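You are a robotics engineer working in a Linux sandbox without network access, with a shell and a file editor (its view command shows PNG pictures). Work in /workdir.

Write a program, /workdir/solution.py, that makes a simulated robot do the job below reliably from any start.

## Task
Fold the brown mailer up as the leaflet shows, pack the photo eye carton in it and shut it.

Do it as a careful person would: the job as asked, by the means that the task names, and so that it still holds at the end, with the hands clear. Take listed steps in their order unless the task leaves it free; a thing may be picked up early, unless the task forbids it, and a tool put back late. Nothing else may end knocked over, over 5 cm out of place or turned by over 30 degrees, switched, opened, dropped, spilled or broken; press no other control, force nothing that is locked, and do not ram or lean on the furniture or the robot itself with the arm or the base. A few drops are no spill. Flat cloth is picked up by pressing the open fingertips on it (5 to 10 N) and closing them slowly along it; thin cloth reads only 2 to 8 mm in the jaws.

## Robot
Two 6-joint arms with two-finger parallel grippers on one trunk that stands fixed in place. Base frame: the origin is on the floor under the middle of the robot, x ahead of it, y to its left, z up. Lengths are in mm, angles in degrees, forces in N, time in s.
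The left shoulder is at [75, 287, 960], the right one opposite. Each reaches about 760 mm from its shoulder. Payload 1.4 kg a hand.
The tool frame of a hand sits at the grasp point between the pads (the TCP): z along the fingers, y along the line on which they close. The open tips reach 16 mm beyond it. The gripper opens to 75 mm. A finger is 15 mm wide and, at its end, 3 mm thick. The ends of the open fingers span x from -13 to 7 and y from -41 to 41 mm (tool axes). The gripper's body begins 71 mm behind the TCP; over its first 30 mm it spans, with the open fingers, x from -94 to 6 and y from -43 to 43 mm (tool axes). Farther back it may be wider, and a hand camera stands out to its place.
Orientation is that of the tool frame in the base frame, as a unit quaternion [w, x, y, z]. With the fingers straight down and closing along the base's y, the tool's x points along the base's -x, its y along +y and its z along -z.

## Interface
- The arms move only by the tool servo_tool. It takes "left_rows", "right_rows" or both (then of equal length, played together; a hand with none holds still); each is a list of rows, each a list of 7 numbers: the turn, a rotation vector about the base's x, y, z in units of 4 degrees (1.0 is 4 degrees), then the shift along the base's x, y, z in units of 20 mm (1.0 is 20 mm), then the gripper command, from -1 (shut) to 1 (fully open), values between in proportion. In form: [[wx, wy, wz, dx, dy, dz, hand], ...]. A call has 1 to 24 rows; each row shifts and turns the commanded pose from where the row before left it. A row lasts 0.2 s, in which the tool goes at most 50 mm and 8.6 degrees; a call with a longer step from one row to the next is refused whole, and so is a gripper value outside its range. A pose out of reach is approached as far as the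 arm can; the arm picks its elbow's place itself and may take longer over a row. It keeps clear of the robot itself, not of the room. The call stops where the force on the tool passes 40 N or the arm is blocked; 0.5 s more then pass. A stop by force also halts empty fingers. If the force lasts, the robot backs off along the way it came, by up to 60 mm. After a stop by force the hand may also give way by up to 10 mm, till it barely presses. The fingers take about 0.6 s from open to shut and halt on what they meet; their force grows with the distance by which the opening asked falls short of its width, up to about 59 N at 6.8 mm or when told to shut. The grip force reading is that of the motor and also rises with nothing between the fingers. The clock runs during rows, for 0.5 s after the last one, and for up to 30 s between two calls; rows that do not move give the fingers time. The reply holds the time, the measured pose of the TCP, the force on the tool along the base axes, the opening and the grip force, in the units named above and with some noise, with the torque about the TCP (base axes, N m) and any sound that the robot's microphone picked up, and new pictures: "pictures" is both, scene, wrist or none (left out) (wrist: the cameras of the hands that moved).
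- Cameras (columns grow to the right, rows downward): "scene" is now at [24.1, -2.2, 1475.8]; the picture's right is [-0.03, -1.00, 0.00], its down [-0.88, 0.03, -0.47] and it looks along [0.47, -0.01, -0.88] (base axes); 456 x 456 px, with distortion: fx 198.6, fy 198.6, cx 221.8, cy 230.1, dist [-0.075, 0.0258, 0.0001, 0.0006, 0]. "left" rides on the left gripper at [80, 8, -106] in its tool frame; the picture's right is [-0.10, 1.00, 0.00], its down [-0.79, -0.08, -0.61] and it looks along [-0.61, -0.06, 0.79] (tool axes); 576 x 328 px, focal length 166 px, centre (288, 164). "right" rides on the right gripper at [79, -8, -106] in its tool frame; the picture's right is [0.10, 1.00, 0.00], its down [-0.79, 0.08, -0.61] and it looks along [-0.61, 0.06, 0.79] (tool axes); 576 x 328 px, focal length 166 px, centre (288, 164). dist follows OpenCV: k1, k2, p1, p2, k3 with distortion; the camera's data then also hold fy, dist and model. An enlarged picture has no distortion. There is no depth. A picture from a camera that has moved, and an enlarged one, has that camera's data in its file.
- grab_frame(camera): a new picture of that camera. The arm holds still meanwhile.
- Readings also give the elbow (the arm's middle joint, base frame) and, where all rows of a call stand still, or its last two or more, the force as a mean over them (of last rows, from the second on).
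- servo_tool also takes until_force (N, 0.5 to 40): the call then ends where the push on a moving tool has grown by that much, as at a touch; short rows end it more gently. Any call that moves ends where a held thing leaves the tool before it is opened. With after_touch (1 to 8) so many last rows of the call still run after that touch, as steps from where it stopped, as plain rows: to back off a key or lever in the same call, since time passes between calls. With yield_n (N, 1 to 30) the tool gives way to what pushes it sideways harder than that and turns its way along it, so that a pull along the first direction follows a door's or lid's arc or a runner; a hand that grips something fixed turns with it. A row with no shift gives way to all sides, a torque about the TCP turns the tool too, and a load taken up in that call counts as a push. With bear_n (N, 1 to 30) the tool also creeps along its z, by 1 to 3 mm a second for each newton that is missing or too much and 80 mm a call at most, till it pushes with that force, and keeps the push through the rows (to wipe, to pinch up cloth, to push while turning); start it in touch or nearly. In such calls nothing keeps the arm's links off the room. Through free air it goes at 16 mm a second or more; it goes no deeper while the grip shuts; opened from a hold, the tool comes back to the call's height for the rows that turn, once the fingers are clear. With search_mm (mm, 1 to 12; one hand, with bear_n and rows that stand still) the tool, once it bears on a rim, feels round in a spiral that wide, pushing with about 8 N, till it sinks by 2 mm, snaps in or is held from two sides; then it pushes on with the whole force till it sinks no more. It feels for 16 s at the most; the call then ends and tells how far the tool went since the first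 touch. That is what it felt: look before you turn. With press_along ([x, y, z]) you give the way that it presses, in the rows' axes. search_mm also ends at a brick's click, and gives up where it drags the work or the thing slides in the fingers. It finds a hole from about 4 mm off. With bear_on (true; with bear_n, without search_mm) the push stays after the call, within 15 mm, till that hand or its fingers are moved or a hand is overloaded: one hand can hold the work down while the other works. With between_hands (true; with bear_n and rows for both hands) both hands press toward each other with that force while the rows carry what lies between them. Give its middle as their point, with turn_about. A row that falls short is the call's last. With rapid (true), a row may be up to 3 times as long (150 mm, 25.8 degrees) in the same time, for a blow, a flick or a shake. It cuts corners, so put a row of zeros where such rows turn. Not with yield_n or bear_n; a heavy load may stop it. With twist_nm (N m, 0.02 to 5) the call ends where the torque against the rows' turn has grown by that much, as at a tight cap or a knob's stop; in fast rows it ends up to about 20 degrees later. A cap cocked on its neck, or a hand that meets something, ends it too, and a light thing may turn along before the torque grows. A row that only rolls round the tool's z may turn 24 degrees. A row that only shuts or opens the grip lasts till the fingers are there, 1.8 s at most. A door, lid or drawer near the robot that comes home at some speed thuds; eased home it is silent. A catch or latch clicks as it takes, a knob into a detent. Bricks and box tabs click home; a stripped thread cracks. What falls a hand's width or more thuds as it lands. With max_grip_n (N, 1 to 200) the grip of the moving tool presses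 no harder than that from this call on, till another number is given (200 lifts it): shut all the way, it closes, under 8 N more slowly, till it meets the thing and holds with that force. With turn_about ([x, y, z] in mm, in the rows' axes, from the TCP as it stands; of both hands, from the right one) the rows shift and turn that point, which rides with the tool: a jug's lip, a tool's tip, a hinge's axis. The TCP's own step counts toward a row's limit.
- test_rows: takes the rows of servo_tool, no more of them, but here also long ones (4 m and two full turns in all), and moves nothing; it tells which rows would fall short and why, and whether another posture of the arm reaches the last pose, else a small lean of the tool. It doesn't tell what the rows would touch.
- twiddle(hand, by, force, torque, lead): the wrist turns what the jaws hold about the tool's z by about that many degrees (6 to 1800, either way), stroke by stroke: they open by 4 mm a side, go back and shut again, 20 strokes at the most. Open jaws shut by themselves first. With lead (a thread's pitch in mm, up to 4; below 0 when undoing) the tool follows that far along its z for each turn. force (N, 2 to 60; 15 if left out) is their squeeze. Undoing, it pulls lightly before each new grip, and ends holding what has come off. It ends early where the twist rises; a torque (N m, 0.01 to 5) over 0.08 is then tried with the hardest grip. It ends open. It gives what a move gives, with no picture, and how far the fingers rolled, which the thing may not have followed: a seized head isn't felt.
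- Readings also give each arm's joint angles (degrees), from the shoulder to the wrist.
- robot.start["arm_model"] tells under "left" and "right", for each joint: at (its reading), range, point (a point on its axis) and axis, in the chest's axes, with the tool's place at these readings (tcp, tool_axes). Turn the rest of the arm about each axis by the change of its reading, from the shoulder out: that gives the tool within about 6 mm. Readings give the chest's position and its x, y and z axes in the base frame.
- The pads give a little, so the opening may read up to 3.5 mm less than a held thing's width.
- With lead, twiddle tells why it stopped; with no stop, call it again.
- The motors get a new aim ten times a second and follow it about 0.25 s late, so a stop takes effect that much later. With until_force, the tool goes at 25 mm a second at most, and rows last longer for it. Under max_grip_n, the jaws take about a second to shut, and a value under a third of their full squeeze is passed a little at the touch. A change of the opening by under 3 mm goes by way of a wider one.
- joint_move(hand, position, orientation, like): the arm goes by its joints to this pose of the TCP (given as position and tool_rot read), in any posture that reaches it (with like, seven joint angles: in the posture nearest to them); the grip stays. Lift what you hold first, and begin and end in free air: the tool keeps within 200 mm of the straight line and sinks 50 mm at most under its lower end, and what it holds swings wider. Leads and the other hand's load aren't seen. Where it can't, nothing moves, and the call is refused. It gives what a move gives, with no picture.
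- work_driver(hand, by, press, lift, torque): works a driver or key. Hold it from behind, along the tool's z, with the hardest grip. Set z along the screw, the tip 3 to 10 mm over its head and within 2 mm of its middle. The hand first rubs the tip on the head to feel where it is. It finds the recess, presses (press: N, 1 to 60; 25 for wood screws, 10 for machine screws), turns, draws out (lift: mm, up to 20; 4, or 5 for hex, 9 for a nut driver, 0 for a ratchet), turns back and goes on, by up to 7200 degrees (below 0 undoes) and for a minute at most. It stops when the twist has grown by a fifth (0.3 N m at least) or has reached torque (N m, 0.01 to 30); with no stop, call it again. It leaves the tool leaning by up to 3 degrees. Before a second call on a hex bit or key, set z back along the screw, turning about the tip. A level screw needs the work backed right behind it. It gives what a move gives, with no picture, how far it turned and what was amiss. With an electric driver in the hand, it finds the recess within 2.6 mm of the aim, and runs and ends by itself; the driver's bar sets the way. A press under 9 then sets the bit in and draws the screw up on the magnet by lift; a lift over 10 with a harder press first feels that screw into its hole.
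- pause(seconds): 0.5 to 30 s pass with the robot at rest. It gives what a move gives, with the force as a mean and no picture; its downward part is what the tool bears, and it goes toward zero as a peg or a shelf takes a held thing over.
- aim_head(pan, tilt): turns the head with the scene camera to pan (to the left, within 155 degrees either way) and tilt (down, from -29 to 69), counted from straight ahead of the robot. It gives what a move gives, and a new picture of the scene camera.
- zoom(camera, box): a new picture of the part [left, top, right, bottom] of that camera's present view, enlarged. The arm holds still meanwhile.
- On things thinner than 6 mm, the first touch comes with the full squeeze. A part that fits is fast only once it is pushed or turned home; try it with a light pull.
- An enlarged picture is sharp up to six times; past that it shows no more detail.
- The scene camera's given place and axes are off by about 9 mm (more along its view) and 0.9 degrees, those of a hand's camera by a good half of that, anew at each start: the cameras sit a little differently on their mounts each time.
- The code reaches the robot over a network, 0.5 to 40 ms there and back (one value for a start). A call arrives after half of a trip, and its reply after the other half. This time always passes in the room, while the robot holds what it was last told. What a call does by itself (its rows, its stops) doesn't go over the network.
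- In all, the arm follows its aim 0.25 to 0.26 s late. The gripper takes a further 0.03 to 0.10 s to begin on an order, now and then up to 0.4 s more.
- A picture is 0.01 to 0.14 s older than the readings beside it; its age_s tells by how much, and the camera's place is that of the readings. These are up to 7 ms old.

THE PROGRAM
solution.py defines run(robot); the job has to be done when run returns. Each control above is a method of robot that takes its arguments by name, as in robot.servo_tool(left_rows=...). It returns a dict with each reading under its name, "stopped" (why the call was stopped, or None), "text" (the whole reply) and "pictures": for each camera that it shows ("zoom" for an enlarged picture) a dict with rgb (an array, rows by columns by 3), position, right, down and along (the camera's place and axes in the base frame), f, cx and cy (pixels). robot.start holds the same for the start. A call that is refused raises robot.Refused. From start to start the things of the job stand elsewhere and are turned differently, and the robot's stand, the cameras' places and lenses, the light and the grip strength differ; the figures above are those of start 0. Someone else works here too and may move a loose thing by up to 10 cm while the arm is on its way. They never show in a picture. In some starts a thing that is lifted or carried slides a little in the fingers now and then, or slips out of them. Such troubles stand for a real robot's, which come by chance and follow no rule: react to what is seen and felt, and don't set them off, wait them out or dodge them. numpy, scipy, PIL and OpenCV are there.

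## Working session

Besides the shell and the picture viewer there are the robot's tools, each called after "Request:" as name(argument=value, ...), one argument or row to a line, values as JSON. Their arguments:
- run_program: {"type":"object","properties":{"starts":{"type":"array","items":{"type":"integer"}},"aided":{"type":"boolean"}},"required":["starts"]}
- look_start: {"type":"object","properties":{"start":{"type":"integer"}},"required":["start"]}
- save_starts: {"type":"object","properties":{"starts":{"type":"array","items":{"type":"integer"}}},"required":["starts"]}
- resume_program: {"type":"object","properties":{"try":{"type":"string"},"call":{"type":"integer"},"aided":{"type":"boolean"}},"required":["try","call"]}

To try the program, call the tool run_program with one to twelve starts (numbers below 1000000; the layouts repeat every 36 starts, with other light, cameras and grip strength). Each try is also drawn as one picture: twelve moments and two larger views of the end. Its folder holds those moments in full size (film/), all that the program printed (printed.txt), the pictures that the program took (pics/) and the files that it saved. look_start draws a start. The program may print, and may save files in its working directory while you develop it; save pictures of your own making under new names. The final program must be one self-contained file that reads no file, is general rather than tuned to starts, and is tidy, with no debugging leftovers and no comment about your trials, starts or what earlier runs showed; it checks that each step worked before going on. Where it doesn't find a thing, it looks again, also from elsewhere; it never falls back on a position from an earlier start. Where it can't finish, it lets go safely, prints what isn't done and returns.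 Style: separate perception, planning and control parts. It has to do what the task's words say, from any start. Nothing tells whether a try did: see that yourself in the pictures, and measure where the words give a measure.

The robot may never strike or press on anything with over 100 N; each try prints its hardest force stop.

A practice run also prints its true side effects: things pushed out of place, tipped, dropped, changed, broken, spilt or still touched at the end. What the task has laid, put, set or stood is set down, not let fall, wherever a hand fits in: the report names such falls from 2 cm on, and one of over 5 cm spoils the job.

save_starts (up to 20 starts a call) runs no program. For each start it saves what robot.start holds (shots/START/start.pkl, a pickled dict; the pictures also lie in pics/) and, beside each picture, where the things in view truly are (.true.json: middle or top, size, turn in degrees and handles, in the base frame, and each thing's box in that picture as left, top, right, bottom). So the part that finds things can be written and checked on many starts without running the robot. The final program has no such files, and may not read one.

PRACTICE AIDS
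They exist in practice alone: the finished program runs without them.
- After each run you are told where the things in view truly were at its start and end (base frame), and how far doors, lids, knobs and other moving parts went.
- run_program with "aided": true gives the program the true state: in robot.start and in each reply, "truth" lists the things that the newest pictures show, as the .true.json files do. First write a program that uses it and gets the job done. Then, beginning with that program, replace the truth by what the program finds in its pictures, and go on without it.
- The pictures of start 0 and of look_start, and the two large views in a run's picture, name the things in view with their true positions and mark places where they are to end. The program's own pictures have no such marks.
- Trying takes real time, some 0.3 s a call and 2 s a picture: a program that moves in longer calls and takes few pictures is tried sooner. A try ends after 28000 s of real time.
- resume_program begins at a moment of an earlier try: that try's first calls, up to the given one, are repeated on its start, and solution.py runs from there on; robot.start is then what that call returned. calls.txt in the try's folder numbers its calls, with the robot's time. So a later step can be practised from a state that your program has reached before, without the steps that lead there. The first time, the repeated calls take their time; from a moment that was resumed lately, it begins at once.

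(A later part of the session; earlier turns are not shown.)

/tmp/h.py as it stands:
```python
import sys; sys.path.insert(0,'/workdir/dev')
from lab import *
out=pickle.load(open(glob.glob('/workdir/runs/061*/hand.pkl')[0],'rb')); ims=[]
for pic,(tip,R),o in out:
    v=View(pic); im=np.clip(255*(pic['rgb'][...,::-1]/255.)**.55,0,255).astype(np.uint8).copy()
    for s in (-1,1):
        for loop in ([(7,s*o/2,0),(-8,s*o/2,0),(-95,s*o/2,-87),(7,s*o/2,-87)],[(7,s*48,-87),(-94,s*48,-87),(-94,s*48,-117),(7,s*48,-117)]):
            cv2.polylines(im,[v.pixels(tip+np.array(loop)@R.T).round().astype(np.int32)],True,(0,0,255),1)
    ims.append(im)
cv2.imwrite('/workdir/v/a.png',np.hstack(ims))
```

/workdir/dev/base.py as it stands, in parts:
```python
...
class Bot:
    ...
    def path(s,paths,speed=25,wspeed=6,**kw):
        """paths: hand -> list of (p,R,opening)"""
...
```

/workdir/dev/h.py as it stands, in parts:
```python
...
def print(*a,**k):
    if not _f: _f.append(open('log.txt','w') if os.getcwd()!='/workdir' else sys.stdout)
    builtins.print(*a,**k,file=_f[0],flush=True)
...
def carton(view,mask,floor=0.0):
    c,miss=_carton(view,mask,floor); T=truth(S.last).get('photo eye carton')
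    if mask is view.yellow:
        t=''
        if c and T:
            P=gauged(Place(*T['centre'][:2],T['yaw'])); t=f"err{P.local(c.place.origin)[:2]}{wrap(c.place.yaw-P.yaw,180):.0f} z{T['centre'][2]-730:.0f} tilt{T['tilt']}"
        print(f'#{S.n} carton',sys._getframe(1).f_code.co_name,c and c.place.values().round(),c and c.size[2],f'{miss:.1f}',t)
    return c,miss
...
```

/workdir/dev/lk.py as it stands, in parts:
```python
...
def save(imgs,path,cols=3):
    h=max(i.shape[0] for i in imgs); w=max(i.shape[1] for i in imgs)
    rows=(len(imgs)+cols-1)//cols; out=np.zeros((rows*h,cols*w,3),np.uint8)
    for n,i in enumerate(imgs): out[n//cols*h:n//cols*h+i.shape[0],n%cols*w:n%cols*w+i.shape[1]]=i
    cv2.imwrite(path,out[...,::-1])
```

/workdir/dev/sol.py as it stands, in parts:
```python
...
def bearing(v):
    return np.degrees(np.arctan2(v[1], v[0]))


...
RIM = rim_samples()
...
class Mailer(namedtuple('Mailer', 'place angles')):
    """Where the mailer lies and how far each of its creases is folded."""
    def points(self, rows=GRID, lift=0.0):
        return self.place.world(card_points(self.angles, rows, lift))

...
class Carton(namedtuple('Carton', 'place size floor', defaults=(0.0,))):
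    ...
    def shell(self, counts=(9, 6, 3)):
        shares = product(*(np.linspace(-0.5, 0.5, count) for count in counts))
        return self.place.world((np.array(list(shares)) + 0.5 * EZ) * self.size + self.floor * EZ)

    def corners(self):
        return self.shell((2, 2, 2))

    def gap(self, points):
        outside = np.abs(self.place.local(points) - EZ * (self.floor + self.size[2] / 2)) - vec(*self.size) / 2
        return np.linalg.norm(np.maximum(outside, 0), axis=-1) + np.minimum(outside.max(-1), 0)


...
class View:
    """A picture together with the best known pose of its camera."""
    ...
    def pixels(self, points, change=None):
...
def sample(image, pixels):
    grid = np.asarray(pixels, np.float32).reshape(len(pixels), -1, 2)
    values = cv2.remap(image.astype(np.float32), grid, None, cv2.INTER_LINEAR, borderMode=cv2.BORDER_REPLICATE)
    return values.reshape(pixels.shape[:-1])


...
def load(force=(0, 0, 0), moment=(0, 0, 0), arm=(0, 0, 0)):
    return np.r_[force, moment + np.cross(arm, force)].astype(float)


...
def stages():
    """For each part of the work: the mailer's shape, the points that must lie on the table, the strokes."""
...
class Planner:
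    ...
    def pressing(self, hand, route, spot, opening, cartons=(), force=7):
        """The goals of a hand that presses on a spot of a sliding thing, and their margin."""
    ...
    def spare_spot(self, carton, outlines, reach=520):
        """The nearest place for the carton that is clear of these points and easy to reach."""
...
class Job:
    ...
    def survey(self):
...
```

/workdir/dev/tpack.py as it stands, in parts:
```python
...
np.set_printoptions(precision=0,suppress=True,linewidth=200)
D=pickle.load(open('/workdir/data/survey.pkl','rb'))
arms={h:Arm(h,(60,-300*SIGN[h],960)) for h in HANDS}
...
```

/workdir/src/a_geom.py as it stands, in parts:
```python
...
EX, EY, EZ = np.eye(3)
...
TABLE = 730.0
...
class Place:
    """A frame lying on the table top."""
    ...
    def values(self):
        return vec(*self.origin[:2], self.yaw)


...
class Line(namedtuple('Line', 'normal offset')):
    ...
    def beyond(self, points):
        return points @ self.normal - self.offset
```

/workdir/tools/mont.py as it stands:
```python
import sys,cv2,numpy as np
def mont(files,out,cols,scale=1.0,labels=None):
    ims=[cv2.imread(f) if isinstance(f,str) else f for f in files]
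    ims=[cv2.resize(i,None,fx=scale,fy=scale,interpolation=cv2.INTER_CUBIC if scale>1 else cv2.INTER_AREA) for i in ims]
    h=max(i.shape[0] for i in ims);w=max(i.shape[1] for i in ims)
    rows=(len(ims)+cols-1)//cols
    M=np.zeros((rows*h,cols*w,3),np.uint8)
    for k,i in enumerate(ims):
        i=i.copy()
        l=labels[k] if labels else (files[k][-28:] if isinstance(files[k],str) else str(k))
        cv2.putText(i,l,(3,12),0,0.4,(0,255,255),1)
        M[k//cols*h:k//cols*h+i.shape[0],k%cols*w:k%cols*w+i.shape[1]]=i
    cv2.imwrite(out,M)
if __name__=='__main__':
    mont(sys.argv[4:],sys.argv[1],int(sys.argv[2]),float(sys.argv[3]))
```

```bash
cd /workdir; cat > sum.sh <<'E'
#!/bin/bash
# sum.sh RUN [context]: troubles of a batch
for d in $(ls -dv /workdir/runs/$1_start*); do echo "--- $(basename $d)"; grep -B${2:-1} -E "Trouble|GAVE UP|Traceback|Error| ! [^h]" $d/log.txt | grep -v "^--" | cut -c1-${W:-150}; grep -E "^DONE" $d/log.txt | cut -c1-4 | tr '\n' ' '; tail -2 $d/log.txt | tr '\n' ' '| cut -c1-170; echo; done
E
chmod +x sum.sh; ./sum.sh 117
```

```text
--- 117_start0
#374 look fold_wing 0.95 err[-0.2  0.9]-0.2 mv[ 0. -1.]0 Lw24/?
Trouble in the step "fold the left wing": the wing sticks out.
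DONE track [4. 3. 4. 2. 1. 4. 3. 2. 5.] calls 514 real 906s cpu 77s sim 888s 

--- 117_start1
#340 carton reach_carton [ 651. -159.   33.] 26 10.5 err[5.8 1.4]1 z13 tilt0
Trouble in the step "pack the carton": the hand does not get at the carton.
#381 carton reach_carton [ 651. -158.   34.] 26 10.9 err[5.8 2.3]2 z13 tilt0
Trouble in the step "pack the carton": the hand does not get at the carton.
#416 carton reach_carton [ 650. -158.   35.] 26 10.9 err[5.7 2.9]3 z13 tilt0
Trouble in the step "pack the carton": the hand does not get at the carton.
GAVE UP pack the carton Lo=90 Lt=84 Li=95 LF=90 LB=90 Ro=89 Rt=88 Ri=91 F=90 B=87 lid=-1 RF=90 RB=90 Rw=1 flap=1 Lw=0
track [] calls 417 real 724s cpu 60s sim 711s 

--- 117_start3
DONE track [ 3.  3.  5.  1.  1.  4.  4.  4. 11.] calls 452 real 742s cpu 53s sim 772s 

--- 117_start4
#227 look lock_side 0.78 err[0.4 0.8]-0.4 mv[ 1. -0.]1 B84/83 LF81/84 LB81/? Lo51/52
Trouble in the step "lock the side wall on the left": the tabs have not clicked home.
#261 look lock_side 0.85 err[0.5 0.8]-0.2 mv[-3. -1.]-0 B83/82 LF81/87 LB81/? Lo51/52
Trouble in the step "lock the side wall on the left": the tabs have not clicked home.
#298 look lock_side 0.65 err[3.5 1.9]-1.1 mv[-5. -2.]0 B82/82 LF81/86 LB81/? Lo49/52 Lt40/24 Li59/76
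Trouble in the step "lock the side wall on the left": the tabs have not clicked home.
GAVE UP lock the side wall on the left Lo=51 Lt=24 Li=75 B=80 lid=-1 flap=0 Lw=0 Rw=1 LF=82 LB=79 RB=-13 Ro=1 Rt=0 F=80 RF=-4 Ri=0
track [] calls 302 real 595s cpu 60s sim 563s 

--- 117_start7
#116 look crease_walls 0.58 0.75 err[0. 1.]0.1 mv[1. 3.]1 F55/67 B30/30
Trouble in the step "crease the front and back walls": the front wall is not between the fingers.
#346 carton find_carton [566. -73.  49.] 48 8.9 err[-7.7 -6. ]-29 z13 tilt0
Trouble in the step "pack the carton": the photo eye carton is not to be seen.
#362 carton find_carton [566. -73.  49.] 48 8.8 err[-7.8 -6.3]-29 z13 tilt0
Trouble in the step "pack the carton": the photo eye carton is not to be seen.
#378 carton find_carton [566. -73.  49.] 48 8.9 err[-7.8 -6. ]-29 z13 tilt0
Trouble in the step "pack the carton": the photo eye carton is not to be seen.
GAVE UP pack the carton Lo=90 Lt=81 Li=98 F=90 B=88 lid=-1 Lw=1 LF=90 LB=90 Ro=90 Rt=83 RF=90 RB=90 Ri=96 flap=1 Rw=-1
track [] calls 379 real 692s cpu 54s sim 611s 

--- 117_start8
#279 look lock_side 0.71 err[-0.8  1.3]-0.1 mv[ 0. -2.]-0 B88/88 RF81/? RB81/? Ro51/51 Ri62/20
Trouble in the step "lock the side wall on the right": the tabs have not clicked home.
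DONE track [4. 3. 2. 1. 2. 4. 3. 3. 9.] calls 478 real 827s cpu 55s sim 856s 

--- 117_start10
DONE track [4. 2. 3. 2. 1. 3. 4. 2. 9.] calls 475 real 844s cpu 84s sim 843s 

--- 117_start12
#355 look pack 0.91 err[-0.5  0.1]-0.3 mv[ 1. -0.]0 
Trouble in the step "pack the carton": the carton is not between the fingers.
#374 look pack 0.91 err[-0.5  0.1]-0.3 mv[ 0. -0.]0 
Trouble in the step "pack the carton": the carton is not between the fingers.
#392 look pack 0.91 err[-0.5  0.1]-0.4 mv[ 0. -0.]0 
Trouble in the step "pack the carton": the carton is not between the fingers.
GAVE UP pack the carton Lo=90 B=87 lid=-1 flap=1 Lw=0 Rw=0 LB=90 RB=90 Ro=90 Rt=80 Ri=100 F=89 RF=90 Lt=85 LF=90 Li=94
track [] calls 394 real 823s cpu 134s sim 754s 

--- 117_start14
#85 look calibrate 0.97 err[-1.  -0.4]-0.5 mv[1. 0.]0 
   #98 ! stopped in row 2 (left hand): the force on the tool passed its limit at 40 N (the readings are from after the 
Trouble in the step "crease the front and back walls": the arm was stopped: stopped in row 2 (left hand): the force on the tool passed its limit at 40
#218 look raise_front 0.86 err[-0.5  0.2]-0.2 mv[1. 3.]2 F57/? LF3/0 RF2/-1
Trouble in the step "stand the front wall up": the front wall does not stand.
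#251 look raise_front 0.86 err[-1.1  0.4]-0.2 mv[2. 8.]2 F131/103
   #253 ! stopped in row 3 (right hand): the force on the tool passed its limit at 40 N (the readings are from after the
Trouble in the step "stand the front wall up": the arm was stopped: stopped in row 3 (right hand): the force on the tool passed its limit at 40 N (the
#486 look fold_wing 0.93 err[-0.9  0.3]-0.1 mv[ 1. -1.]1 Lw24/?
Trouble in the step "fold the left wing": the wing sticks out.
DONE track [6. 3. 5. 1. 1. 4. 3. 2. 7.] calls 636 real 997s cpu 66s sim 1055s 

--- 117_start15
#28 look calibrate 0.97 err[0.  0.7]-0.0 mv[0. 0.]0 
   #39 ! right hand out of reach, approached as far as the arm can: row 1 (row 1: the arm would meet the robot's body; 
Trouble in the step "learn where the hands are": the arm was stopped: it came too near to the robot.
#149 look slide_to_edge 0.96 err[0.3 0.5]-0.1 mv[-1. -7.]-3 
Trouble in the step "crease the front and back walls": the blank does not slide to the edge.
#212 look slide_to_edge 0.96 err[0.3 0.8]-0.0 mv[-0. -7.]-3 
Trouble in the step "crease the front and back walls": the blank does not slide to the edge.
#275 look slide_to_edge 0.97 err[-0.1  0.7]-0.0 mv[-0. -7.]-3 
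Trouble in the step "crease the front and back walls": the blank does not slide to the edge.
GAVE UP crease the front and back walls Lo=-0 Lt=0 Li=-0 F=0 B=0 lid=-0 flap=-0 Lw=0 LF=0 LB=0 Ro=-0 Rt=1 Ri=0 Rw=0 RF=0 RB=0
track [] calls 275 real 406s cpu 59s sim 440s 

--- 117_start16
#308 carton find_carton [ 281. -213.  104.] 48 31.1 err[ 61.7 268.9]29 z-706 tilt90
Trouble in the step "pack the carton": the photo eye carton is not to be seen.
#323 carton find_carton [ 280. -213.  104.] 48 30.9 err[ 61.5 269.1]28 z-706 tilt90
Trouble in the step "pack the carton": the photo eye carton is not to be seen.
#338 carton find_carton [ 281. -213.  104.] 48 29.4 err[ 61.5 268.9]28 z-706 tilt90
Trouble in the step "pack the carton": the photo eye carton is not to be seen.
GAVE UP pack the carton Lo=90 Lt=83 Li=96 B=88 lid=-1 flap=1 Lw=1 LF=90 LB=90 Ro=90 Rt=83 F=90 RF=90 RB=90 Rw=0 Ri=96
track [] calls 339 real 738s cpu 125s sim 617s 

--- 117_start17
#170 look raise_front 0.74 err[-0.4  0.5]-0.4 mv[1. 1.]1 F66/? LF1/0 RF1/?
Trouble in the step "stand the front wall up": the front wall does not stand.
#348 carton reach_carton [ 656. -134.   59.] 26 2.5 err[ 5.3 -2.7]0 z13 tilt0
   #352 ! stopped in row 1 (right hand): the force on the tool passed its limit at 40 N (the readings are from after the
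   #353 ! stopped in row 7 (right hand): the force on the tool passed its limit at 40 N (the readings are from after the
Trouble in the step "pack the carton": the arm was stopped: stopped in row 7 (right hand): the force on the tool passed its limit at 40 N (the reading
   #355 ! stopped in row 9 (right hand): the force on the tool passed its limit at 40 N (the readings are from after the
   #356 ! stopped in row 8 (right hand): the force on the tool passed its limit at 40 N (the readings are from after the
   #357 ! stopped in row 8 (right hand): the force on the tool passed its limit at 40 N (the readings are from after the
   #358 ! stopped in row 7 (right hand): the force on the tool passed its limit at 40 N (the readings are from after the
#420 look fold_wing 0.94 err[-1.2  1. ]-0.3 mv[ 13. -13.]7 Lw49/?
Trouble in the step "fold the left wing": the wing sticks out.
DONE track [5. 4. 3. 2. 2. 4. 3. 3. 4.] calls 550 real 823s cpu 64s sim 926s 
```

```bash
cd /workdir; for s in 1 7 12 16 17; do echo "--- $s"; grep -E "carton|transfer|places|^== .*(make_room|pack)" runs/117_start$s/log.txt | grep -v Trouble | head -13 | cut -c1-140; done
```

```text
--- 1
#5 carton find_carton [ 645. -165.   31.] 26 3.8 err[-2.3 -0.1]-1 z13 tilt0
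#6 carton find_carton [ 647. -161.   33.] 26 0.7 err[1.2 1.4]1 z13 tilt0
== #50 make_room t70
places d243 1 sc(422,62,-65) wa(386,69,-53) le(410,41,-53) ri(410,153,-95) li(386,106,-89) 0.8
== #298 pack t615
#307 carton carton_is_packed None None inf 
#308 carton find_carton [ 647. -162.   33.] 26 0.9 err[0.8 1.2]1 z13 tilt0
transfer 0.7 back [ 0.5 -0.1  0.9] x [ 0.9  0.1 -0.5]
#314 carton reach_carton [ 649. -159.   34.] 26 11.2 err[3.5 3.1]2 z13 tilt0
#316 carton find_carton [ 647. -162.   33.] 26 0.9 err[0.8 1.2]1 z13 tilt0
transfer 0.7 back [ 0.5 -0.1  0.9] x [ 0.9  0.1 -0.5]
#320 carton reach_carton [ 651. -158.   34.] 26 11.4 err[5.7 2.2]2 z13 tilt0
#322 carton find_carton [ 647. -162.   33.] 26 0.9 err[0.9 1.1]1 z13 tilt0
--- 7
#5 carton find_carton [549. -65.  83.] 48 2.7 err[-3.7 12.7]4 z13 tilt0
#6 carton find_carton [563. -64.  78.] 26 0.7 err[ 0.6 -0.6]-0 z13 tilt0
== #50 make_room t68
places d196 1 sc(350,47,-48) wa(374,102,-60) le(398,-0,-66) ri(386,116,-102) li(386,37,-90) 1.0
== #326 pack t646
#335 carton carton_is_packed [580. -75.  36.] 48 20.7 err[ -7.  -19.6]-42 z13 tilt0
#336 carton find_carton [570. -83.  78.] 48 17.0 err[-16.5 -12. ]-0 z13 tilt0
#337 carton find_carton [587. -79.  78.] 26 17.8 err[ -9.4 -27.9]-0 z13 tilt0
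#338 carton find_carton [577. -78.  36.] 48 19.9 err[-10.3 -17.2]-42 z13 tilt0
#339 carton find_carton [587. -79.  78.] 26 17.9 err[ -9.6 -28.1]-0 z13 tilt0
#341 carton find_carton [579. -87.  22.] 48 20.6 err[-18.5 -21.7]-56 z13 tilt0
#342 carton find_carton [586. -83.  23.] 48 21.5 err[-13.3 -27.1]-56 z13 tilt0
#345 carton find_carton [569. -85.  65.] 26 13.3 err[-18.8 -11.4]-13 z13 tilt0
--- 12
#5 carton find_carton [ 526. -133.   71.] 48 1.9 err[  5.5 -13.4]0 z13 tilt0
#6 carton find_carton [ 539. -134.   70.] 26 0.8 err[ 1.5 -1.4]0 z13 tilt0
== #50 make_room t67
places d155 1 sc(338,-2,-48) wa(374,40,-60) le(470,-126,-78) ri(374,178,-90) li(398,14,-90) 0.0
places d155 0 sc(362,-36,-42) wa(434,-48,-60) le(410,-69,-72) ri(374,178,-90) li(398,14,-90) 0.8
#52 carton slide_carton [ 541. -133.   70.] 26 3.3 err[-0.   0.7]-0 z13 tilt0
#59 carton find_carton [ 538. -134.   70.] 26 0.8 err[ 2.1 -1.6]0 z13 tilt0
places d155 1 sc(338,-2,-48) wa(374,40,-60) le(398,-51,-78) ri(374,178,-90) li(398,14,-90) 0.0
places d155 0 sc(362,-36,-42) wa(434,-48,-60) le(410,-69,-72) ri(374,178,-90) li(398,14,-90) 0.8
#61 carton slide_carton [ 541. -133.   70.] 26 1.7 err[0.1 1.2]-0 z13 tilt0
#68 carton find_carton [ 538. -134.   70.] 26 0.9 err[ 2.  -1.7]0 z13 tilt0
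places d155 1 sc(338,-2,-48) wa(362,27,-60) le(386,-44,-72) ri(374,178,-90) li(398,14,-90) 0.0
places d155 0 sc(362,-36,-42) wa(434,-48,-60) le(410,-69,-72) ri(374,178,-90) li(398,14,-90) 0.8
--- 16
#5 carton find_carton [ 525. -138.  140.] 26 1.9 err[2.4 3.9]0 z13 tilt0
#6 carton find_carton [ 529. -136.  140.] 26 0.8 err[ 0.5 -0.1]0 z13 tilt0
== #50 make_room t61
places d200 1 sc(350,53,-40) wa(398,118,-58) le(458,-22,-58) ri(398,144,-100) li(398,42,-88) 0.3
places d200 0 sc(386,19,-40) wa(410,57,-58) le(434,-16,-64) ri(422,121,-100) li(398,42,-88) 1.3
#52 carton slide_carton [ 534. -132.  137.] 26 2.5 err[-0.9 -6.4]-3 z13 tilt0
#59 carton find_carton [ 529. -136.  140.] 26 0.9 err[0.8 0.5]0 z13 tilt0
places d200 1 sc(350,53,-40) wa(398,118,-58) le(470,-1,-64) ri(398,144,-100) li(398,42,-88) 0.3
places d200 0 sc(386,19,-40) wa(410,57,-58) le(434,-16,-64) ri(422,121,-100) li(398,42,-88) 1.3
#61 carton slide_carton [ 534. -131.  136.] 26 3.1 err[-0.2 -7.4]-3 z13 tilt0
#68 carton find_carton [ 529. -137.  140.] 26 0.9 err[0.7 0.5]0 z13 tilt0
places d200 1 sc(350,53,-40) wa(398,118,-58) le(470,-1,-64) ri(398,144,-100) li(398,42,-88) 0.3
places d200 0 sc(386,19,-40) wa(410,57,-58) le(434,-16,-64) ri(422,121,-100) li(398,42,-88) 1.3
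--- 17
#5 carton find_carton [ 646. -140.   57.] 26 3.0 err[-5.4  2.1]-2 z13 tilt0
#6 carton find_carton [ 649. -138.   58.] 26 0.7 err[-2.  1.]-1 z13 tilt0
== #50 make_room t66
places d251 1 sc(386,84,-40) wa(410,84,-52) le(446,28,-58) ri(410,166,-94) li(398,108,-88) 1.0
== #326 pack t576
#335 carton carton_is_packed None None inf 
#336 carton find_carton [ 648. -138.   58.] 26 0.8 err[-2.1  1.2]-1 z13 tilt0
transfer 0.3 back [ 0.5 -0.1  0.9] x [ 0.9  0.1 -0.5]
#340 carton reach_carton [ 673. -123.   63.] 26 2.5 err[ 23.2 -12. ]4 z13 tilt0
#342 carton find_carton [ 648. -138.   58.] 26 0.7 err[-2.4  1.2]-1 z13 tilt0
transfer 0.3 back [ 0.5 -0.1  0.9] x [ 0.9  0.1 -0.5]
#348 carton reach_carton [ 656. -134.   59.] 26 2.5 err[ 5.3 -2.7]0 z13 tilt0
#363 carton carton_is_packed None None inf 
```

```bash
cd /workdir; for s in 12 16; do echo "--- $s"; grep -E "carton|transfer|places|^== " runs/117_start$s/log.txt | grep -v Trouble | tail -n +14 | head -22| cut -c1-140; done; python3 tools/mont.py v/a.png 4 0.7 runs/117_start12/pics/0{52,61}_right.png runs/117_start1/pics/31*_right.png runs/117_start17/pics/3[45]*_right.png runs/117_start12/pics/3[56]*_right.png runs/117_start7/pics/33[5-7]*zoom.png 2>&1 | tail -1; ls runs/117_start12/pics | grep -v json | sed -n '18,24p'
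```

```text
--- 12
places d155 1 sc(338,-2,-48) wa(362,27,-60) le(386,-44,-72) ri(374,178,-90) li(398,14,-90) 0.0
places d155 0 sc(362,-36,-42) wa(434,-48,-60) le(410,-69,-72) ri(374,178,-90) li(398,14,-90) 0.8
#70 carton slide_carton [ 542. -132.   71.] 26 1.5 err[-1.   1.2]0 z13 tilt0
#77 carton find_carton [ 538. -134.   70.] 26 0.9 err[ 2.1 -1.5]0 z13 tilt0
places d155 1 sc(338,-2,-48) wa(374,40,-60) le(398,-51,-78) ri(374,178,-90) li(398,14,-90) 0.0
== #77 crease_walls t317
== #158 raise_back t449
== #175 raise_front t488
== #203 tuck_ears_l t524
== #230 lock_side_l t570
== #267 tuck_ears_r t649
== #301 lock_side_r t705
== #331 pack t771
#341 carton carton_is_packed [ 548. -133.   19.] 26 10.3 err[-2.8  4.3]-50 z13 tilt0
#342 carton find_carton [ 534. -136.   65.] 48 5.9 err[ 4.9 -8.1]-4 z13 tilt0
#343 carton find_carton [ 534. -135.   66.] 48 5.8 err[ 4.5 -7.9]-4 z13 tilt0
transfer 0.8 back [ 0.1 -0.1  1. ] x [ 1.   0.  -0.1]
#348 carton reach_carton [ 542. -131.   69.] 26 2.8 err[-1.8 -2.1]-0 z13 tilt0
#361 carton carton_is_packed [ 549. -131.   16.] 26 10.4 err[-4.1  4. ]-54 z13 tilt0
#362 carton find_carton [ 534. -136.   65.] 48 5.9 err[ 5.  -8.3]-4 z13 tilt0
#363 carton find_carton [ 534. -135.   66.] 48 5.9 err[ 4.5 -7.9]-4 z13 tilt0
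transfer 0.8 back [ 0.1 -0.1  1. ] x [ 1.   0.  -0.1]
--- 16
places d200 1 sc(350,53,-40) wa(398,118,-58) le(470,-1,-64) ri(398,144,-100) li(398,42,-88) 0.3
places d200 0 sc(386,19,-40) wa(410,57,-58) le(434,-16,-64) ri(422,121,-100) li(398,42,-88) 1.3
#70 carton slide_carton [ 534. -130.  136.] 26 3.1 err[ 0.8 -7.8]-3 z13 tilt0
#77 carton find_carton [ 529. -137.  140.] 26 0.8 err[0.6 0.5]0 z13 tilt0
places d200 1 sc(350,53,-40) wa(398,118,-58) le(470,-1,-64) ri(398,144,-100) li(398,42,-88) 0.3
== #77 crease_walls t304
== #147 raise_back t420
== #164 raise_front t462
== #191 tuck_ears_l t498
== #219 lock_side_l t546
== #238 tuck_ears_r t591
== #268 lock_side_r t645
== #289 pack t697
#298 carton carton_is_packed None None inf 
#299 carton find_carton None None inf 
#300 carton find_carton [ 279. -153.   88.] 48 30.8 err[119.5 285.6]12 z-706 tilt90
#301 carton find_carton [ 282. -187.  112.] 48 27.7 err[ 87.4 274.1]36 z-706 tilt90
#303 carton find_carton [ 265. -134.  112.] 48 32.0 err[134.1 304.4]36 z-706 tilt90
#304 carton find_carton [ 265. -131.  111.] 48 32.1 err[136.9 304.3]35 z-706 tilt90
#307 carton find_carton [ 282. -215.  111.] 48 34.4 err[ 60.1 267.1]36 z-706 tilt90
#308 carton find_carton [ 281. -213.  104.] 48 31.1 err[ 61.7 268.9]29 z-706 tilt90
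#313 carton carton_is_packed None None inf 

043_right.png
048_right.png
051_right.png
055_right.png
059_zoom.png
062_right.png
070_zoom.png
```

View /workdir/runs/117_start16/film.png

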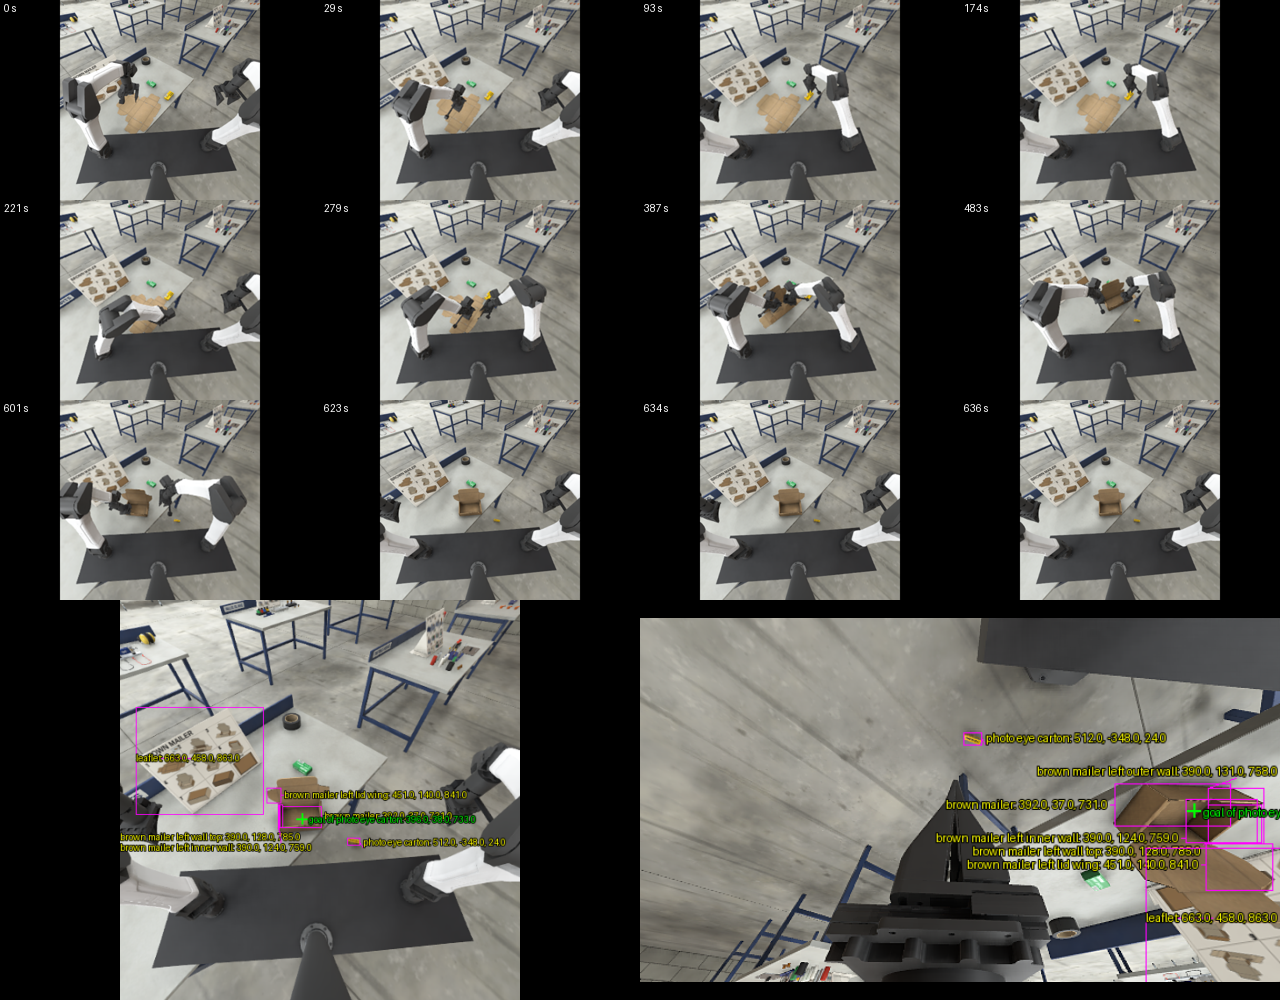

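```bash
cd /workdir; cat > dev/tspare.py <<'E'
from h import *
for run in ('117_start12','117_start16'):
    j,_,A=pickle.load(open(f'/workdir/runs/{run}/state50.pkl','rb'))
    P=j.planner
    places,b=P.places(j.mailer.place,[])
    shapes = [j.mailer] + [Mailer(places[name], stage.angles) for name, stage in P.stages.items()]
    out=np.vstack([shape.points(RIM[::3]) for shape in shapes])
    t=P.spare_spot(j.carton,out)
    print(run,j.carton.place.values(),t.values(),'gap',j.carton.gap(out).min(),j.carton._replace(place=t).gap(out).min(),'edge',P.edge.beyond(j.carton.corners()).min(),P.others[0].place.values(), [round(j.carton.gap(s.points(RIM[::3])).min()) for s in shapes])
    outline = j.carton._replace(place=Place(0, 0, 0)).shell() - TABLE * EZ
    route = P.route(outline, j.carton.place, t)
    g,m=P.pressing('right', route, (0, 0, 26), 24, force=5); print(m,g[0].tip,g[-1].tip,g[0].rot[:,2],g[0].force)
E
python3 dev/tspare.py; sed -n 52,60p runs/117_start12/calls.txt | cut -c1-200; grep -n "class Place" -A22 src/a_geom.py
```

```text
places d155 0 sc(362,-36,-42) wa(434,-48,-60) le(410,-69,-72) ri(374,178,-90) li(398,14,-90) 0.8
117_start12 [ 538.6 -133.7   70.3] [ 538.6 -133.7   20.3] gap -1.5 -2.804715460112959 edge 85.95479025950237 [624.6   3.6  47.8] [97, -2, -2, -2, 124, 73]
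2.0 [ 538.6 -133.7  758.2] [ 538.6 -133.7  758.2] [ 0.3  0.1 -1. ] [ 0.  0. -5.  0.  0.  0.]
places d200 0 sc(386,19,-40) wa(410,57,-58) le(434,-16,-64) ri(422,121,-100) li(398,42,-88) 1.3
117_start16 [ 529.1 -136.3  139.7] [ 529.1 -136.3  164.7] gap -1.5 -1.593502385478068 edge 39.13678546267272 [686.2  30.   51.4] [39, -2, -2, -2, 56, 62]
2.0 [ 529.1 -136.3  757. ] [ 529.1 -136.3  757. ] [ 0.1  0.  -1. ] [ 0.  0. -5.  0.  0.  0.]
52 97.2 s grab_frame
53 99.3 s servo_tool
54 101.2 s servo_tool
55 102.0 s servo_tool
56 102.7 s servo_tool
57 104.5 s servo_tool
58 107.7 s servo_tool
59 107.8 s zoom
60 142.0 s servo_tool
82:class Place:
83-    """A frame lying on the table top."""
84-
85-    def __init__(self, x, y, yaw):
86-        self.origin, self.yaw, self.rot = vec(x, y, TABLE), yaw, turn(EZ, yaw)
87-
88-    def world(self, points):
89-        return self.origin + np.asarray(points, float) @ self.rot.T
90-
91-    def local(self, points):
92-        return (np.asarray(points, float) - self.origin) @ self.rot
93-
94-    def values(self):
95-        return vec(*self.origin[:2], self.yaw)
96-
97-
98-def between(start, end, share):
99-    change = end.values() - start.values()
100-    return Place(*(start.values() + share * vec(*change[:2], wrap(change[2]))))
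101-
102-
103-class Line(namedtuple('Line', 'normal offset')):
104-    """A straight line on the table; its normal points away from the robot."""
```

```bash
cd /workdir; ls shots | tr '\n' ' '; cat tools/top.py | head -30; sed -n 1,148p src/d_see.py
```

```text
0 1 10 11 12 13 14 15 16 17 2 3 4 5 6 7 8 9 import sys; sys.path.insert(0,'/workdir/dev'); sys.path.insert(0,'/workdir/tools')
from lab import *
from mont import mont
def top(v,step=2.5):
    X,Y=np.meshgrid(np.arange(900,100,-step),np.arange(600,-400,-step),indexing='ij')
    return sample(v.rgb,v.pixels(np.dstack([X,Y,X*0+730]))).astype(np.uint8)
if __name__=='__main__':
    ims=[];ss=[int(a) for a in sys.argv[1:]]
    for s in ss:
        st=pickle.load(open(f'/workdir/shots/{s}/start.pkl','rb')); im=top(View(st['pictures']['scene']))[...,::-1].copy()
        for x in range(200,900,100):
            for y in range(-300,600,100): cv2.circle(im,(int((600-y)/2.5),int((900-x)/2.5)),2 if (x,y)==(400,0) else 1,(0,0,255),-1)
        ims.append(im)
    mont(ims,'/workdir/v/a.png',4,1,labels=[str(s) for s in ss])


# -------------------------------------------------------------------------------- perception

class View:
    """A picture together with the best known pose of its camera."""

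    def __init__(self, picture):
        self.rgb = picture['rgb']
        self.position = np.array(picture['position'], float)
        self.rot = axes(picture['along'], np.array(picture['right'], float))
        self.focal = vec(picture['f'], picture.get('fy') or picture['f'])
        self.centre = vec(picture['cx'], picture['cy']) - 0.5
        self.dist = picture.get('dist')
        self.colours()

    def colours(self):
        """Balance the colours on the grey of the table, then mark card, cartons and gripper."""
        smooth = cv2.GaussianBlur(self.rgb.astype(np.float32), (0, 0), 0.7)
        light = smooth.mean(2)
        warmth = (smooth[..., 0] + 8) / (smooth[..., 2] + 8)
        bright = (light > 0.6 * np.percentile(light, 97)) & (smooth[..., 1] < 1.35 * smooth[..., 0])
        coolest = np.percentile(warmth[bright], 8)
        grey = np.median(smooth[bright & (warmth < 1.12 * coolest) & (warmth > 0.95 * coolest)], 0)
        tint = smooth / grey
        red, green, blue = tint.transpose(2, 0, 1)
        self.light, self.chroma = tint.mean(2), red - blue
        self.strength = self.chroma / (red + 0.05)
        hue = (green - blue) / np.maximum(self.chroma, 1e-3)
        self.yellow = shrunk((self.strength > 0.42) & (hue > 0.68) & (hue < 1.15), 2)
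        self.green = shrunk((green - red > 0.18 * green) & (green > blue) & (self.light > 0.2), 2)
        self.brown = ((self.strength > 0.15) & (self.strength < 0.72) & (hue > 0.25) & (hue < 0.95)
                      & (self.light > 0.12) & ~grown(self.yellow, 5))
        dark = (self.light < 0.56) & (self.strength < 0.15)
        self.hidden = shrunk(dark, 5) & grown(shrunk(dark & (self.light < 0.34), 4) | shrunk(dark, 25), 25)

    def hide(self, centres, radii):
        """Mark what lies behind these balls as hidden."""
        mask = self.hidden.astype(np.uint8)
        for pixel, depth, radius in zip(self.pixels(centres), self.depth(centres), radii):
            cv2.circle(mask, tuple(map(int, pixel)), int(self.focal[0] * radius / max(depth, 50)), 1, -1)
        self.hidden = (mask > 0) & ~shrunk(self.brown, 5)

    def nudge(self, change):
        self.position = self.position + change[:3]
        self.rot = from_rotvec(change[3:]) @ self.rot

    def depth(self, points):
        return (points - self.position) @ self.rot[:, 2]

    def pixels(self, points, change=None):
        position, rot = self.position, self.rot
        if change is not None:
            position, rot = position + change[:3], from_rotvec(change[3:]) @ rot
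        seen = (np.asarray(points, float) - position) @ rot
        flat = seen[..., :2] / np.maximum(seen[..., 2:], 1.0)
        if self.dist is not None:
            r2 = np.minimum((flat**2).sum(-1, keepdims=True), 4.0)
            flat = flat * (1 + self.dist[0] * r2 + self.dist[1] * r2**2)
        return self.centre + self.focal * flat

    def cast(self, points, height=TABLE):
        """Where the lines of sight through these points reach this height."""
        rays = points - self.position
        return self.position + rays * (height - self.position[2]) / rays[..., 2:]

    def ground(self, pixels, height=TABLE):
        flat = (pixels - self.centre) / self.focal
        return self.cast(self.position + np.c_[flat, np.ones(len(flat))] @ self.rot.T, height)

    def inside(self, pixels, border=3):
        return ((pixels >= border) & (pixels < vec(*self.light.shape[::-1]) - 1 - border)).all(-1)


def shrunk(mask, size):
    """The mask without its specks and hairs."""
    return cv2.morphologyEx(mask.astype(np.uint8), cv2.MORPH_OPEN, np.ones((size, size), np.uint8)) > 0


def grown(mask, size):
    return cv2.dilate(mask.astype(np.uint8), cv2.getStructuringElement(cv2.MORPH_ELLIPSE, (size, size))) > 0


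def sample(image, pixels):
    grid = np.asarray(pixels, np.float32).reshape(len(pixels), -1, 2)
    values = cv2.remap(image.astype(np.float32), grid, None, cv2.INTER_LINEAR, borderMode=cv2.BORDER_REPLICATE)
    return values.reshape(pixels.shape[:-1])


def painted(shape, polygons):
    mask = np.zeros(shape, np.uint8)
    for polygon in polygons:
        cv2.fillPoly(mask, [np.round(16 * np.clip(polygon, -9e3, 9e3)).astype(np.int32)], 1, shift=4)
    return mask > 0


def peak(response, steps, reach):
    """Offset and height of the best response in each row, favouring the near ones."""
    best = np.argmax(response * (1 - 0.5 * (steps / reach) ** 2), 1).clip(1, len(steps) - 2)
    before, at, after = (response[np.arange(len(best)), best + k] for k in (-1, 0, 1))
    fine = np.clip(0.5 * (before - after) / np.minimum(before - 2 * at + after, -1e-6), -1, 1)
    return steps[best] + (steps[1] - steps[0]) * fine, at


def robust_step(misfit, values, centre, spread, scale, share):
    """One reweighted Gauss-Newton step; gives the new values and their information matrix."""
    residual = misfit(values)
    slope = np.array([(misfit(values + 0.01 * e) - residual) / 0.01 for e in np.eye(len(values))]).T
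    weight = share / (1 + (residual / scale) ** 2) ** 2 / scale**2
    information = slope.T @ (weight[:, None] * slope) + np.diag(spread**-2.0)
    pull = slope.T @ (weight * residual) + (values - centre) / spread**2
    return values - np.linalg.solve(information, pull), information


def lines_across(pixels, normals, reach):
    steps = np.arange(-reach - 1, reach + 1.01, 0.5)
    return steps[2:-2], pixels[:, None] + steps[:, None] * normals[:, None]


def card_ends(view, pixels, normals, reach):
    """How far along each normal the card ends, and whether it is seen to end at all."""
    steps, line = lines_across(pixels, normals, reach)
    chroma = sample(view.chroma, line)
    drop, line = chroma[:, :-4] - chroma[:, 4:], line[:, 2:-2]
    drop[sample(view.hidden | view.brown, line + 3 * normals[:, None]) > 0.1] = 0
    drop[sample(view.brown, line - 2 * normals[:, None]) < 0.5] = 0
    offset, height = peak(drop, steps, reach)
    return offset, view.inside(pixels) & (height > 0.04) & (sample(view.hidden, pixels) < 0.5)


def shade_ends(view, pixels, normals, reach):
    """The same for the rim of a panel that is seen against more card."""
    steps, line = lines_across(pixels, normals, reach)
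    shade = sample(np.log(view.light + 0.05), line)
    drop = shade[:, :-4] - shade[:, 4:]
    drop = np.maximum(drop, -0.5 * drop)
    drop[sample(grown(~grown(view.brown, 5) | view.yellow, 9), line[:, 2:-2]) > 0.1] = 0
    offset, height = peak(np.minimum(drop, 0.3 + 0.05 * drop), steps, reach)
    return offset, height > 0.1


def locate_camera(view, place, spread):
    """Correct a view's pose by the outline of the flat blank; gives the change and its covariance."""
    rim = RIM[RIM[:, 5] < 0]
    points = place.world(np.c_[rim[:, 1:3], np.full(len(rim), 2 * HALF)])
    outward = np.c_[rim[:, 3:5], np.zeros(len(rim))] @ place.rot.T
    change = np.zeros(6)
    for reach in (30, 24, 16, 10, 6, 4, 2.5, 2, 2)[0 if spread[3] > 2 else 4:]:
```

```bash
cd /workdir; cat > dev/ttab.py <<'E'
import sys,pickle; sys.path.insert(0,'/workdir/dev')
from lk import *
D=pickle.load(open('/workdir/data/survey.pkl','rb'))
ims=[]
for k in range(18):
    m,e,l,y,g=D[k]; v=View(pickle.load(open(f'/workdir/shots/{k}/start.pkl','rb'))['pictures']['scene'])
    n=e.normal; t=np.cross(n,EZ); st=5
    E_,S_=np.meshgrid(np.arange(750,-50,-st),np.arange(-500,1100,st),indexing='ij')
    P=(E_+e.offset)[...,None]*n+S_[...,None]*t+TABLE*EZ
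    im=sample(v.rgb,v.pixels(P)).astype(np.uint8).copy()
    for s in range(-400,1100,200): cv2.line(im,((s+500)//st,150),((s+500)//st,160),(255,0,0),2 if s==0 else 1)
    c=(60*n[0]-300*n[1]-e.offset,60*t[0]-300*t[1]); cv2.circle(im,(int((c[1]+500)/st),int((750-c[0])/st)),600//st,(0,0,255),1)
    cv2.putText(im,f'{k} d{e.offset:.0f}',(2,12),0,0.4,(255,255,0))
    ims.append(im)
    print(k,f'd{e.offset:.0f} yellow s{y.place.origin@t:.0f} e{e.beyond(y.place.origin):.0f} green', g and f's{g.place.origin@t:.0f} e{e.beyond(g.place.origin):.0f}',f'blank s{m.place.origin@t:.0f}', f'n{bearing(n):.0f}')
save(ims,'/workdir/v/a.png',4)
E
python3 dev/ttab.py
```

```text
Traceback (most recent call last):
  File "/workdir/dev/ttab.py", line 10, in <module>
    im=sample(v.rgb,v.pixels(P)).astype(np.uint8).copy()
       ~~~~~~^^^^^^^^^^^^^^^^^^^
  File "/workdir/dev/sol.py", line 497, in sample
    return values.reshape(pixels.shape[:-1])
           ~~~~~~~~~~~~~~^^^^^^^^^^^^^^^^^^^
ValueError: cannot reshape array of size 153600 into shape (160,320)
```

View /workdir/v/a.png

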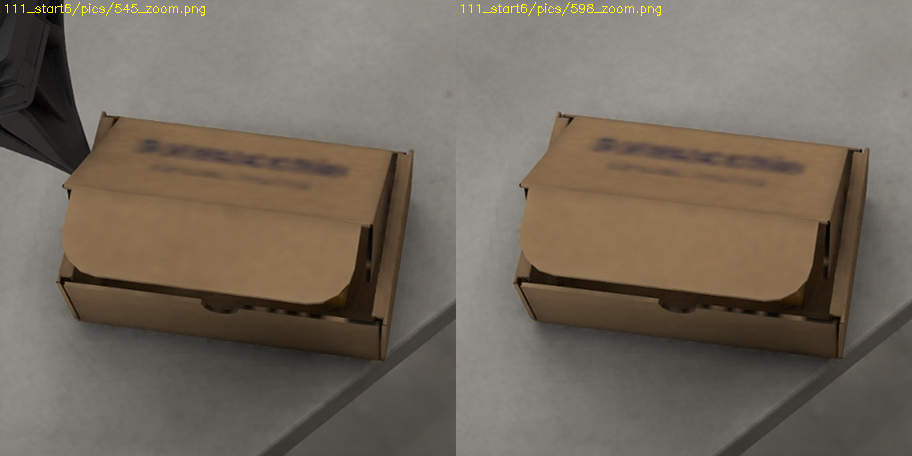

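```bash
cd /workdir; sed -i 's/im=sample(v.rgb,v.pixels(P)).astype(np.uint8).copy()/im=np.dstack([sample(v.rgb[...,c],v.pixels(P)) for c in range(3)]).astype(np.uint8).copy()/' dev/ttab.py; python3 dev/ttab.py
```

```text
0 d146 yellow s473 e167 green s470 e297 blank s229 n45
1 d241 yellow s575 e97 green s576 e293 blank s235 n46
2 d155 yellow s528 e87 green s540 e294 blank s187 n45
3 d101 yellow s572 e179 green s568 e296 blank s289 n46
4 d242 yellow s538 e150 green s469 e297 blank s150 n44
5 d203 yellow s490 e130 green s468 e296 blank s192 n46
6 d259 yellow s506 e147 green s475 e297 blank s276 n46
7 d196 yellow s439 e160 green s410 e295 blank s177 n44
8 d111 yellow s542 e176 green s583 e295 blank s331 n45
9 d112 yellow s506 e181 green s476 e297 blank s167 n44
10 d137 yellow s486 e111 green s578 e295 blank s218 n46
11 d91 yellow s557 e84 green s559 e295 blank s284 n44
12 d150 yellow s479 e139 green s440 e297 blank s137 n45
13 d238 yellow s433 e104 green s417 e298 blank s157 n44
14 d153 yellow s513 e111 green s520 e293 blank s212 n46
15 d242 yellow s554 e160 green s480 e293 blank s120 n45
16 d198 yellow s477 e66 green s477 e295 blank s199 n46
17 d254 yellow s556 e108 green s524 e297 blank s218 n45
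```

View /workdir/v/a.png

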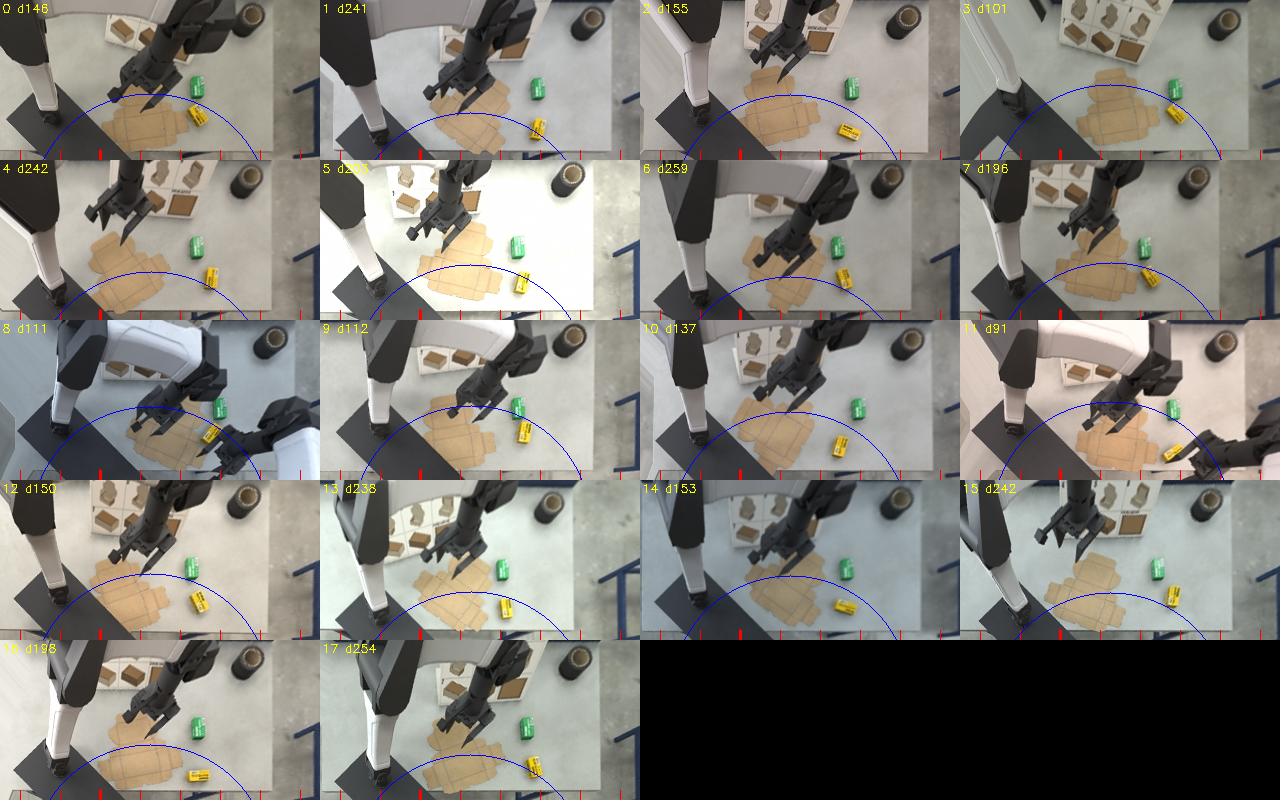

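```bash
cd /workdir; f(){ ls runs/117_start$1/pics/*_$2.png | awk -F/ -v a=$3 -v b=$4 '{n=substr($NF,1,3)+0; if(n>=a&&n<=b)print}' | head -$5; }; python3 tools/mont.py v/a.png 3 0.72 $(f 1 right 100 900 1) $(f 17 right 100 900 2) $(f 12 right 100 900 1) $(f 3 right 100 900 1) $(f 16 right 50 900 1) $(f 7 zoom 345 900 3)
```

```text
(no output)
```

View /workdir/v/a.png

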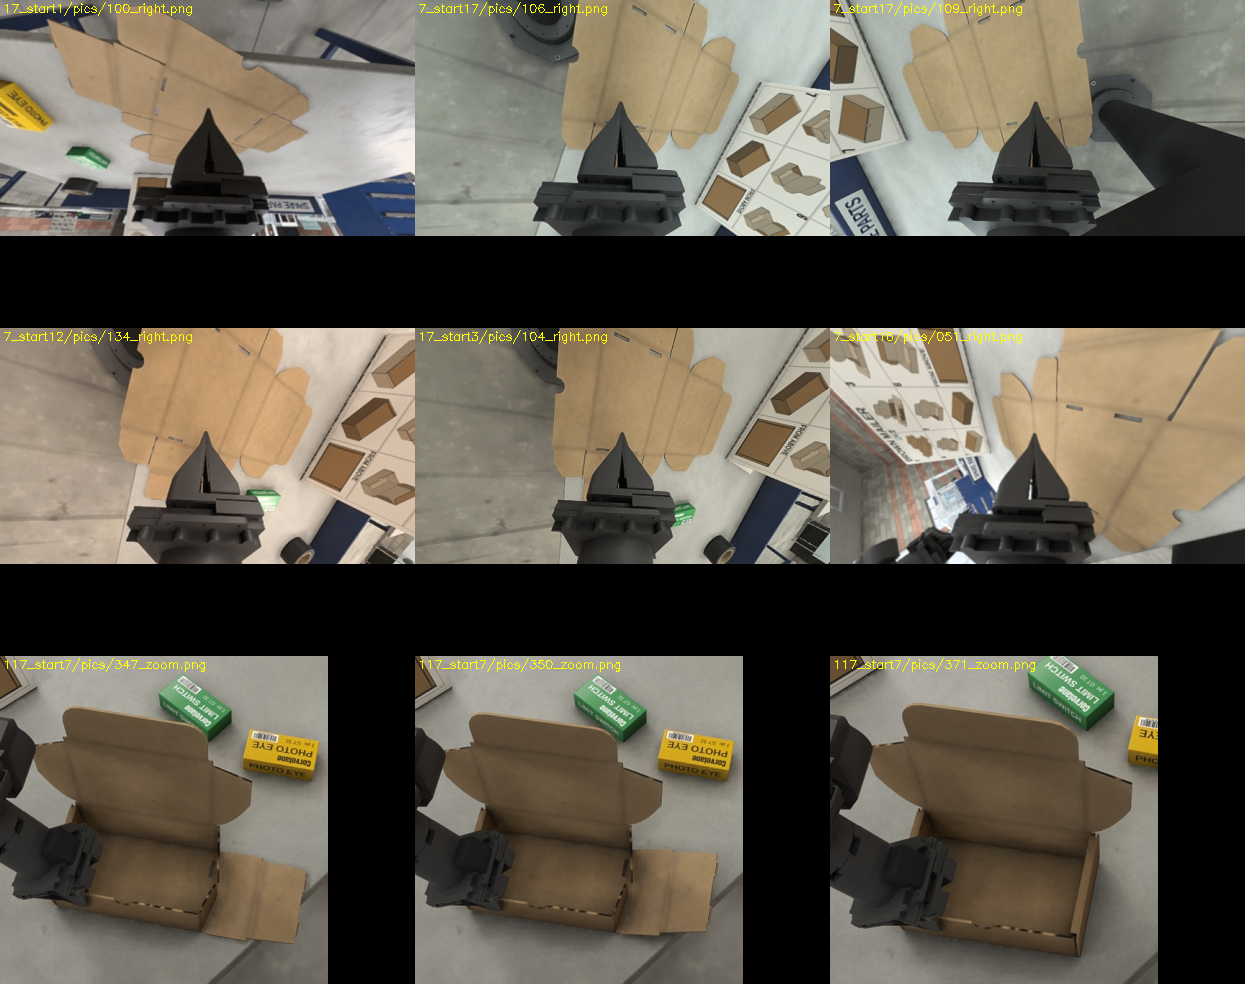

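```bash
cd /workdir; f(){ ls runs/117_start$1/pics/*_$2.png | tail -$3 | head -$4; }; python3 tools/mont.py v/a.png 3 0.6 $(f 1 right 1 1) $(f 17 right 3 2) $(f 12 right 1 1) $(f 3 right 1 1) $(f 7 zoom 9 1)
```

```text
(no output)
```

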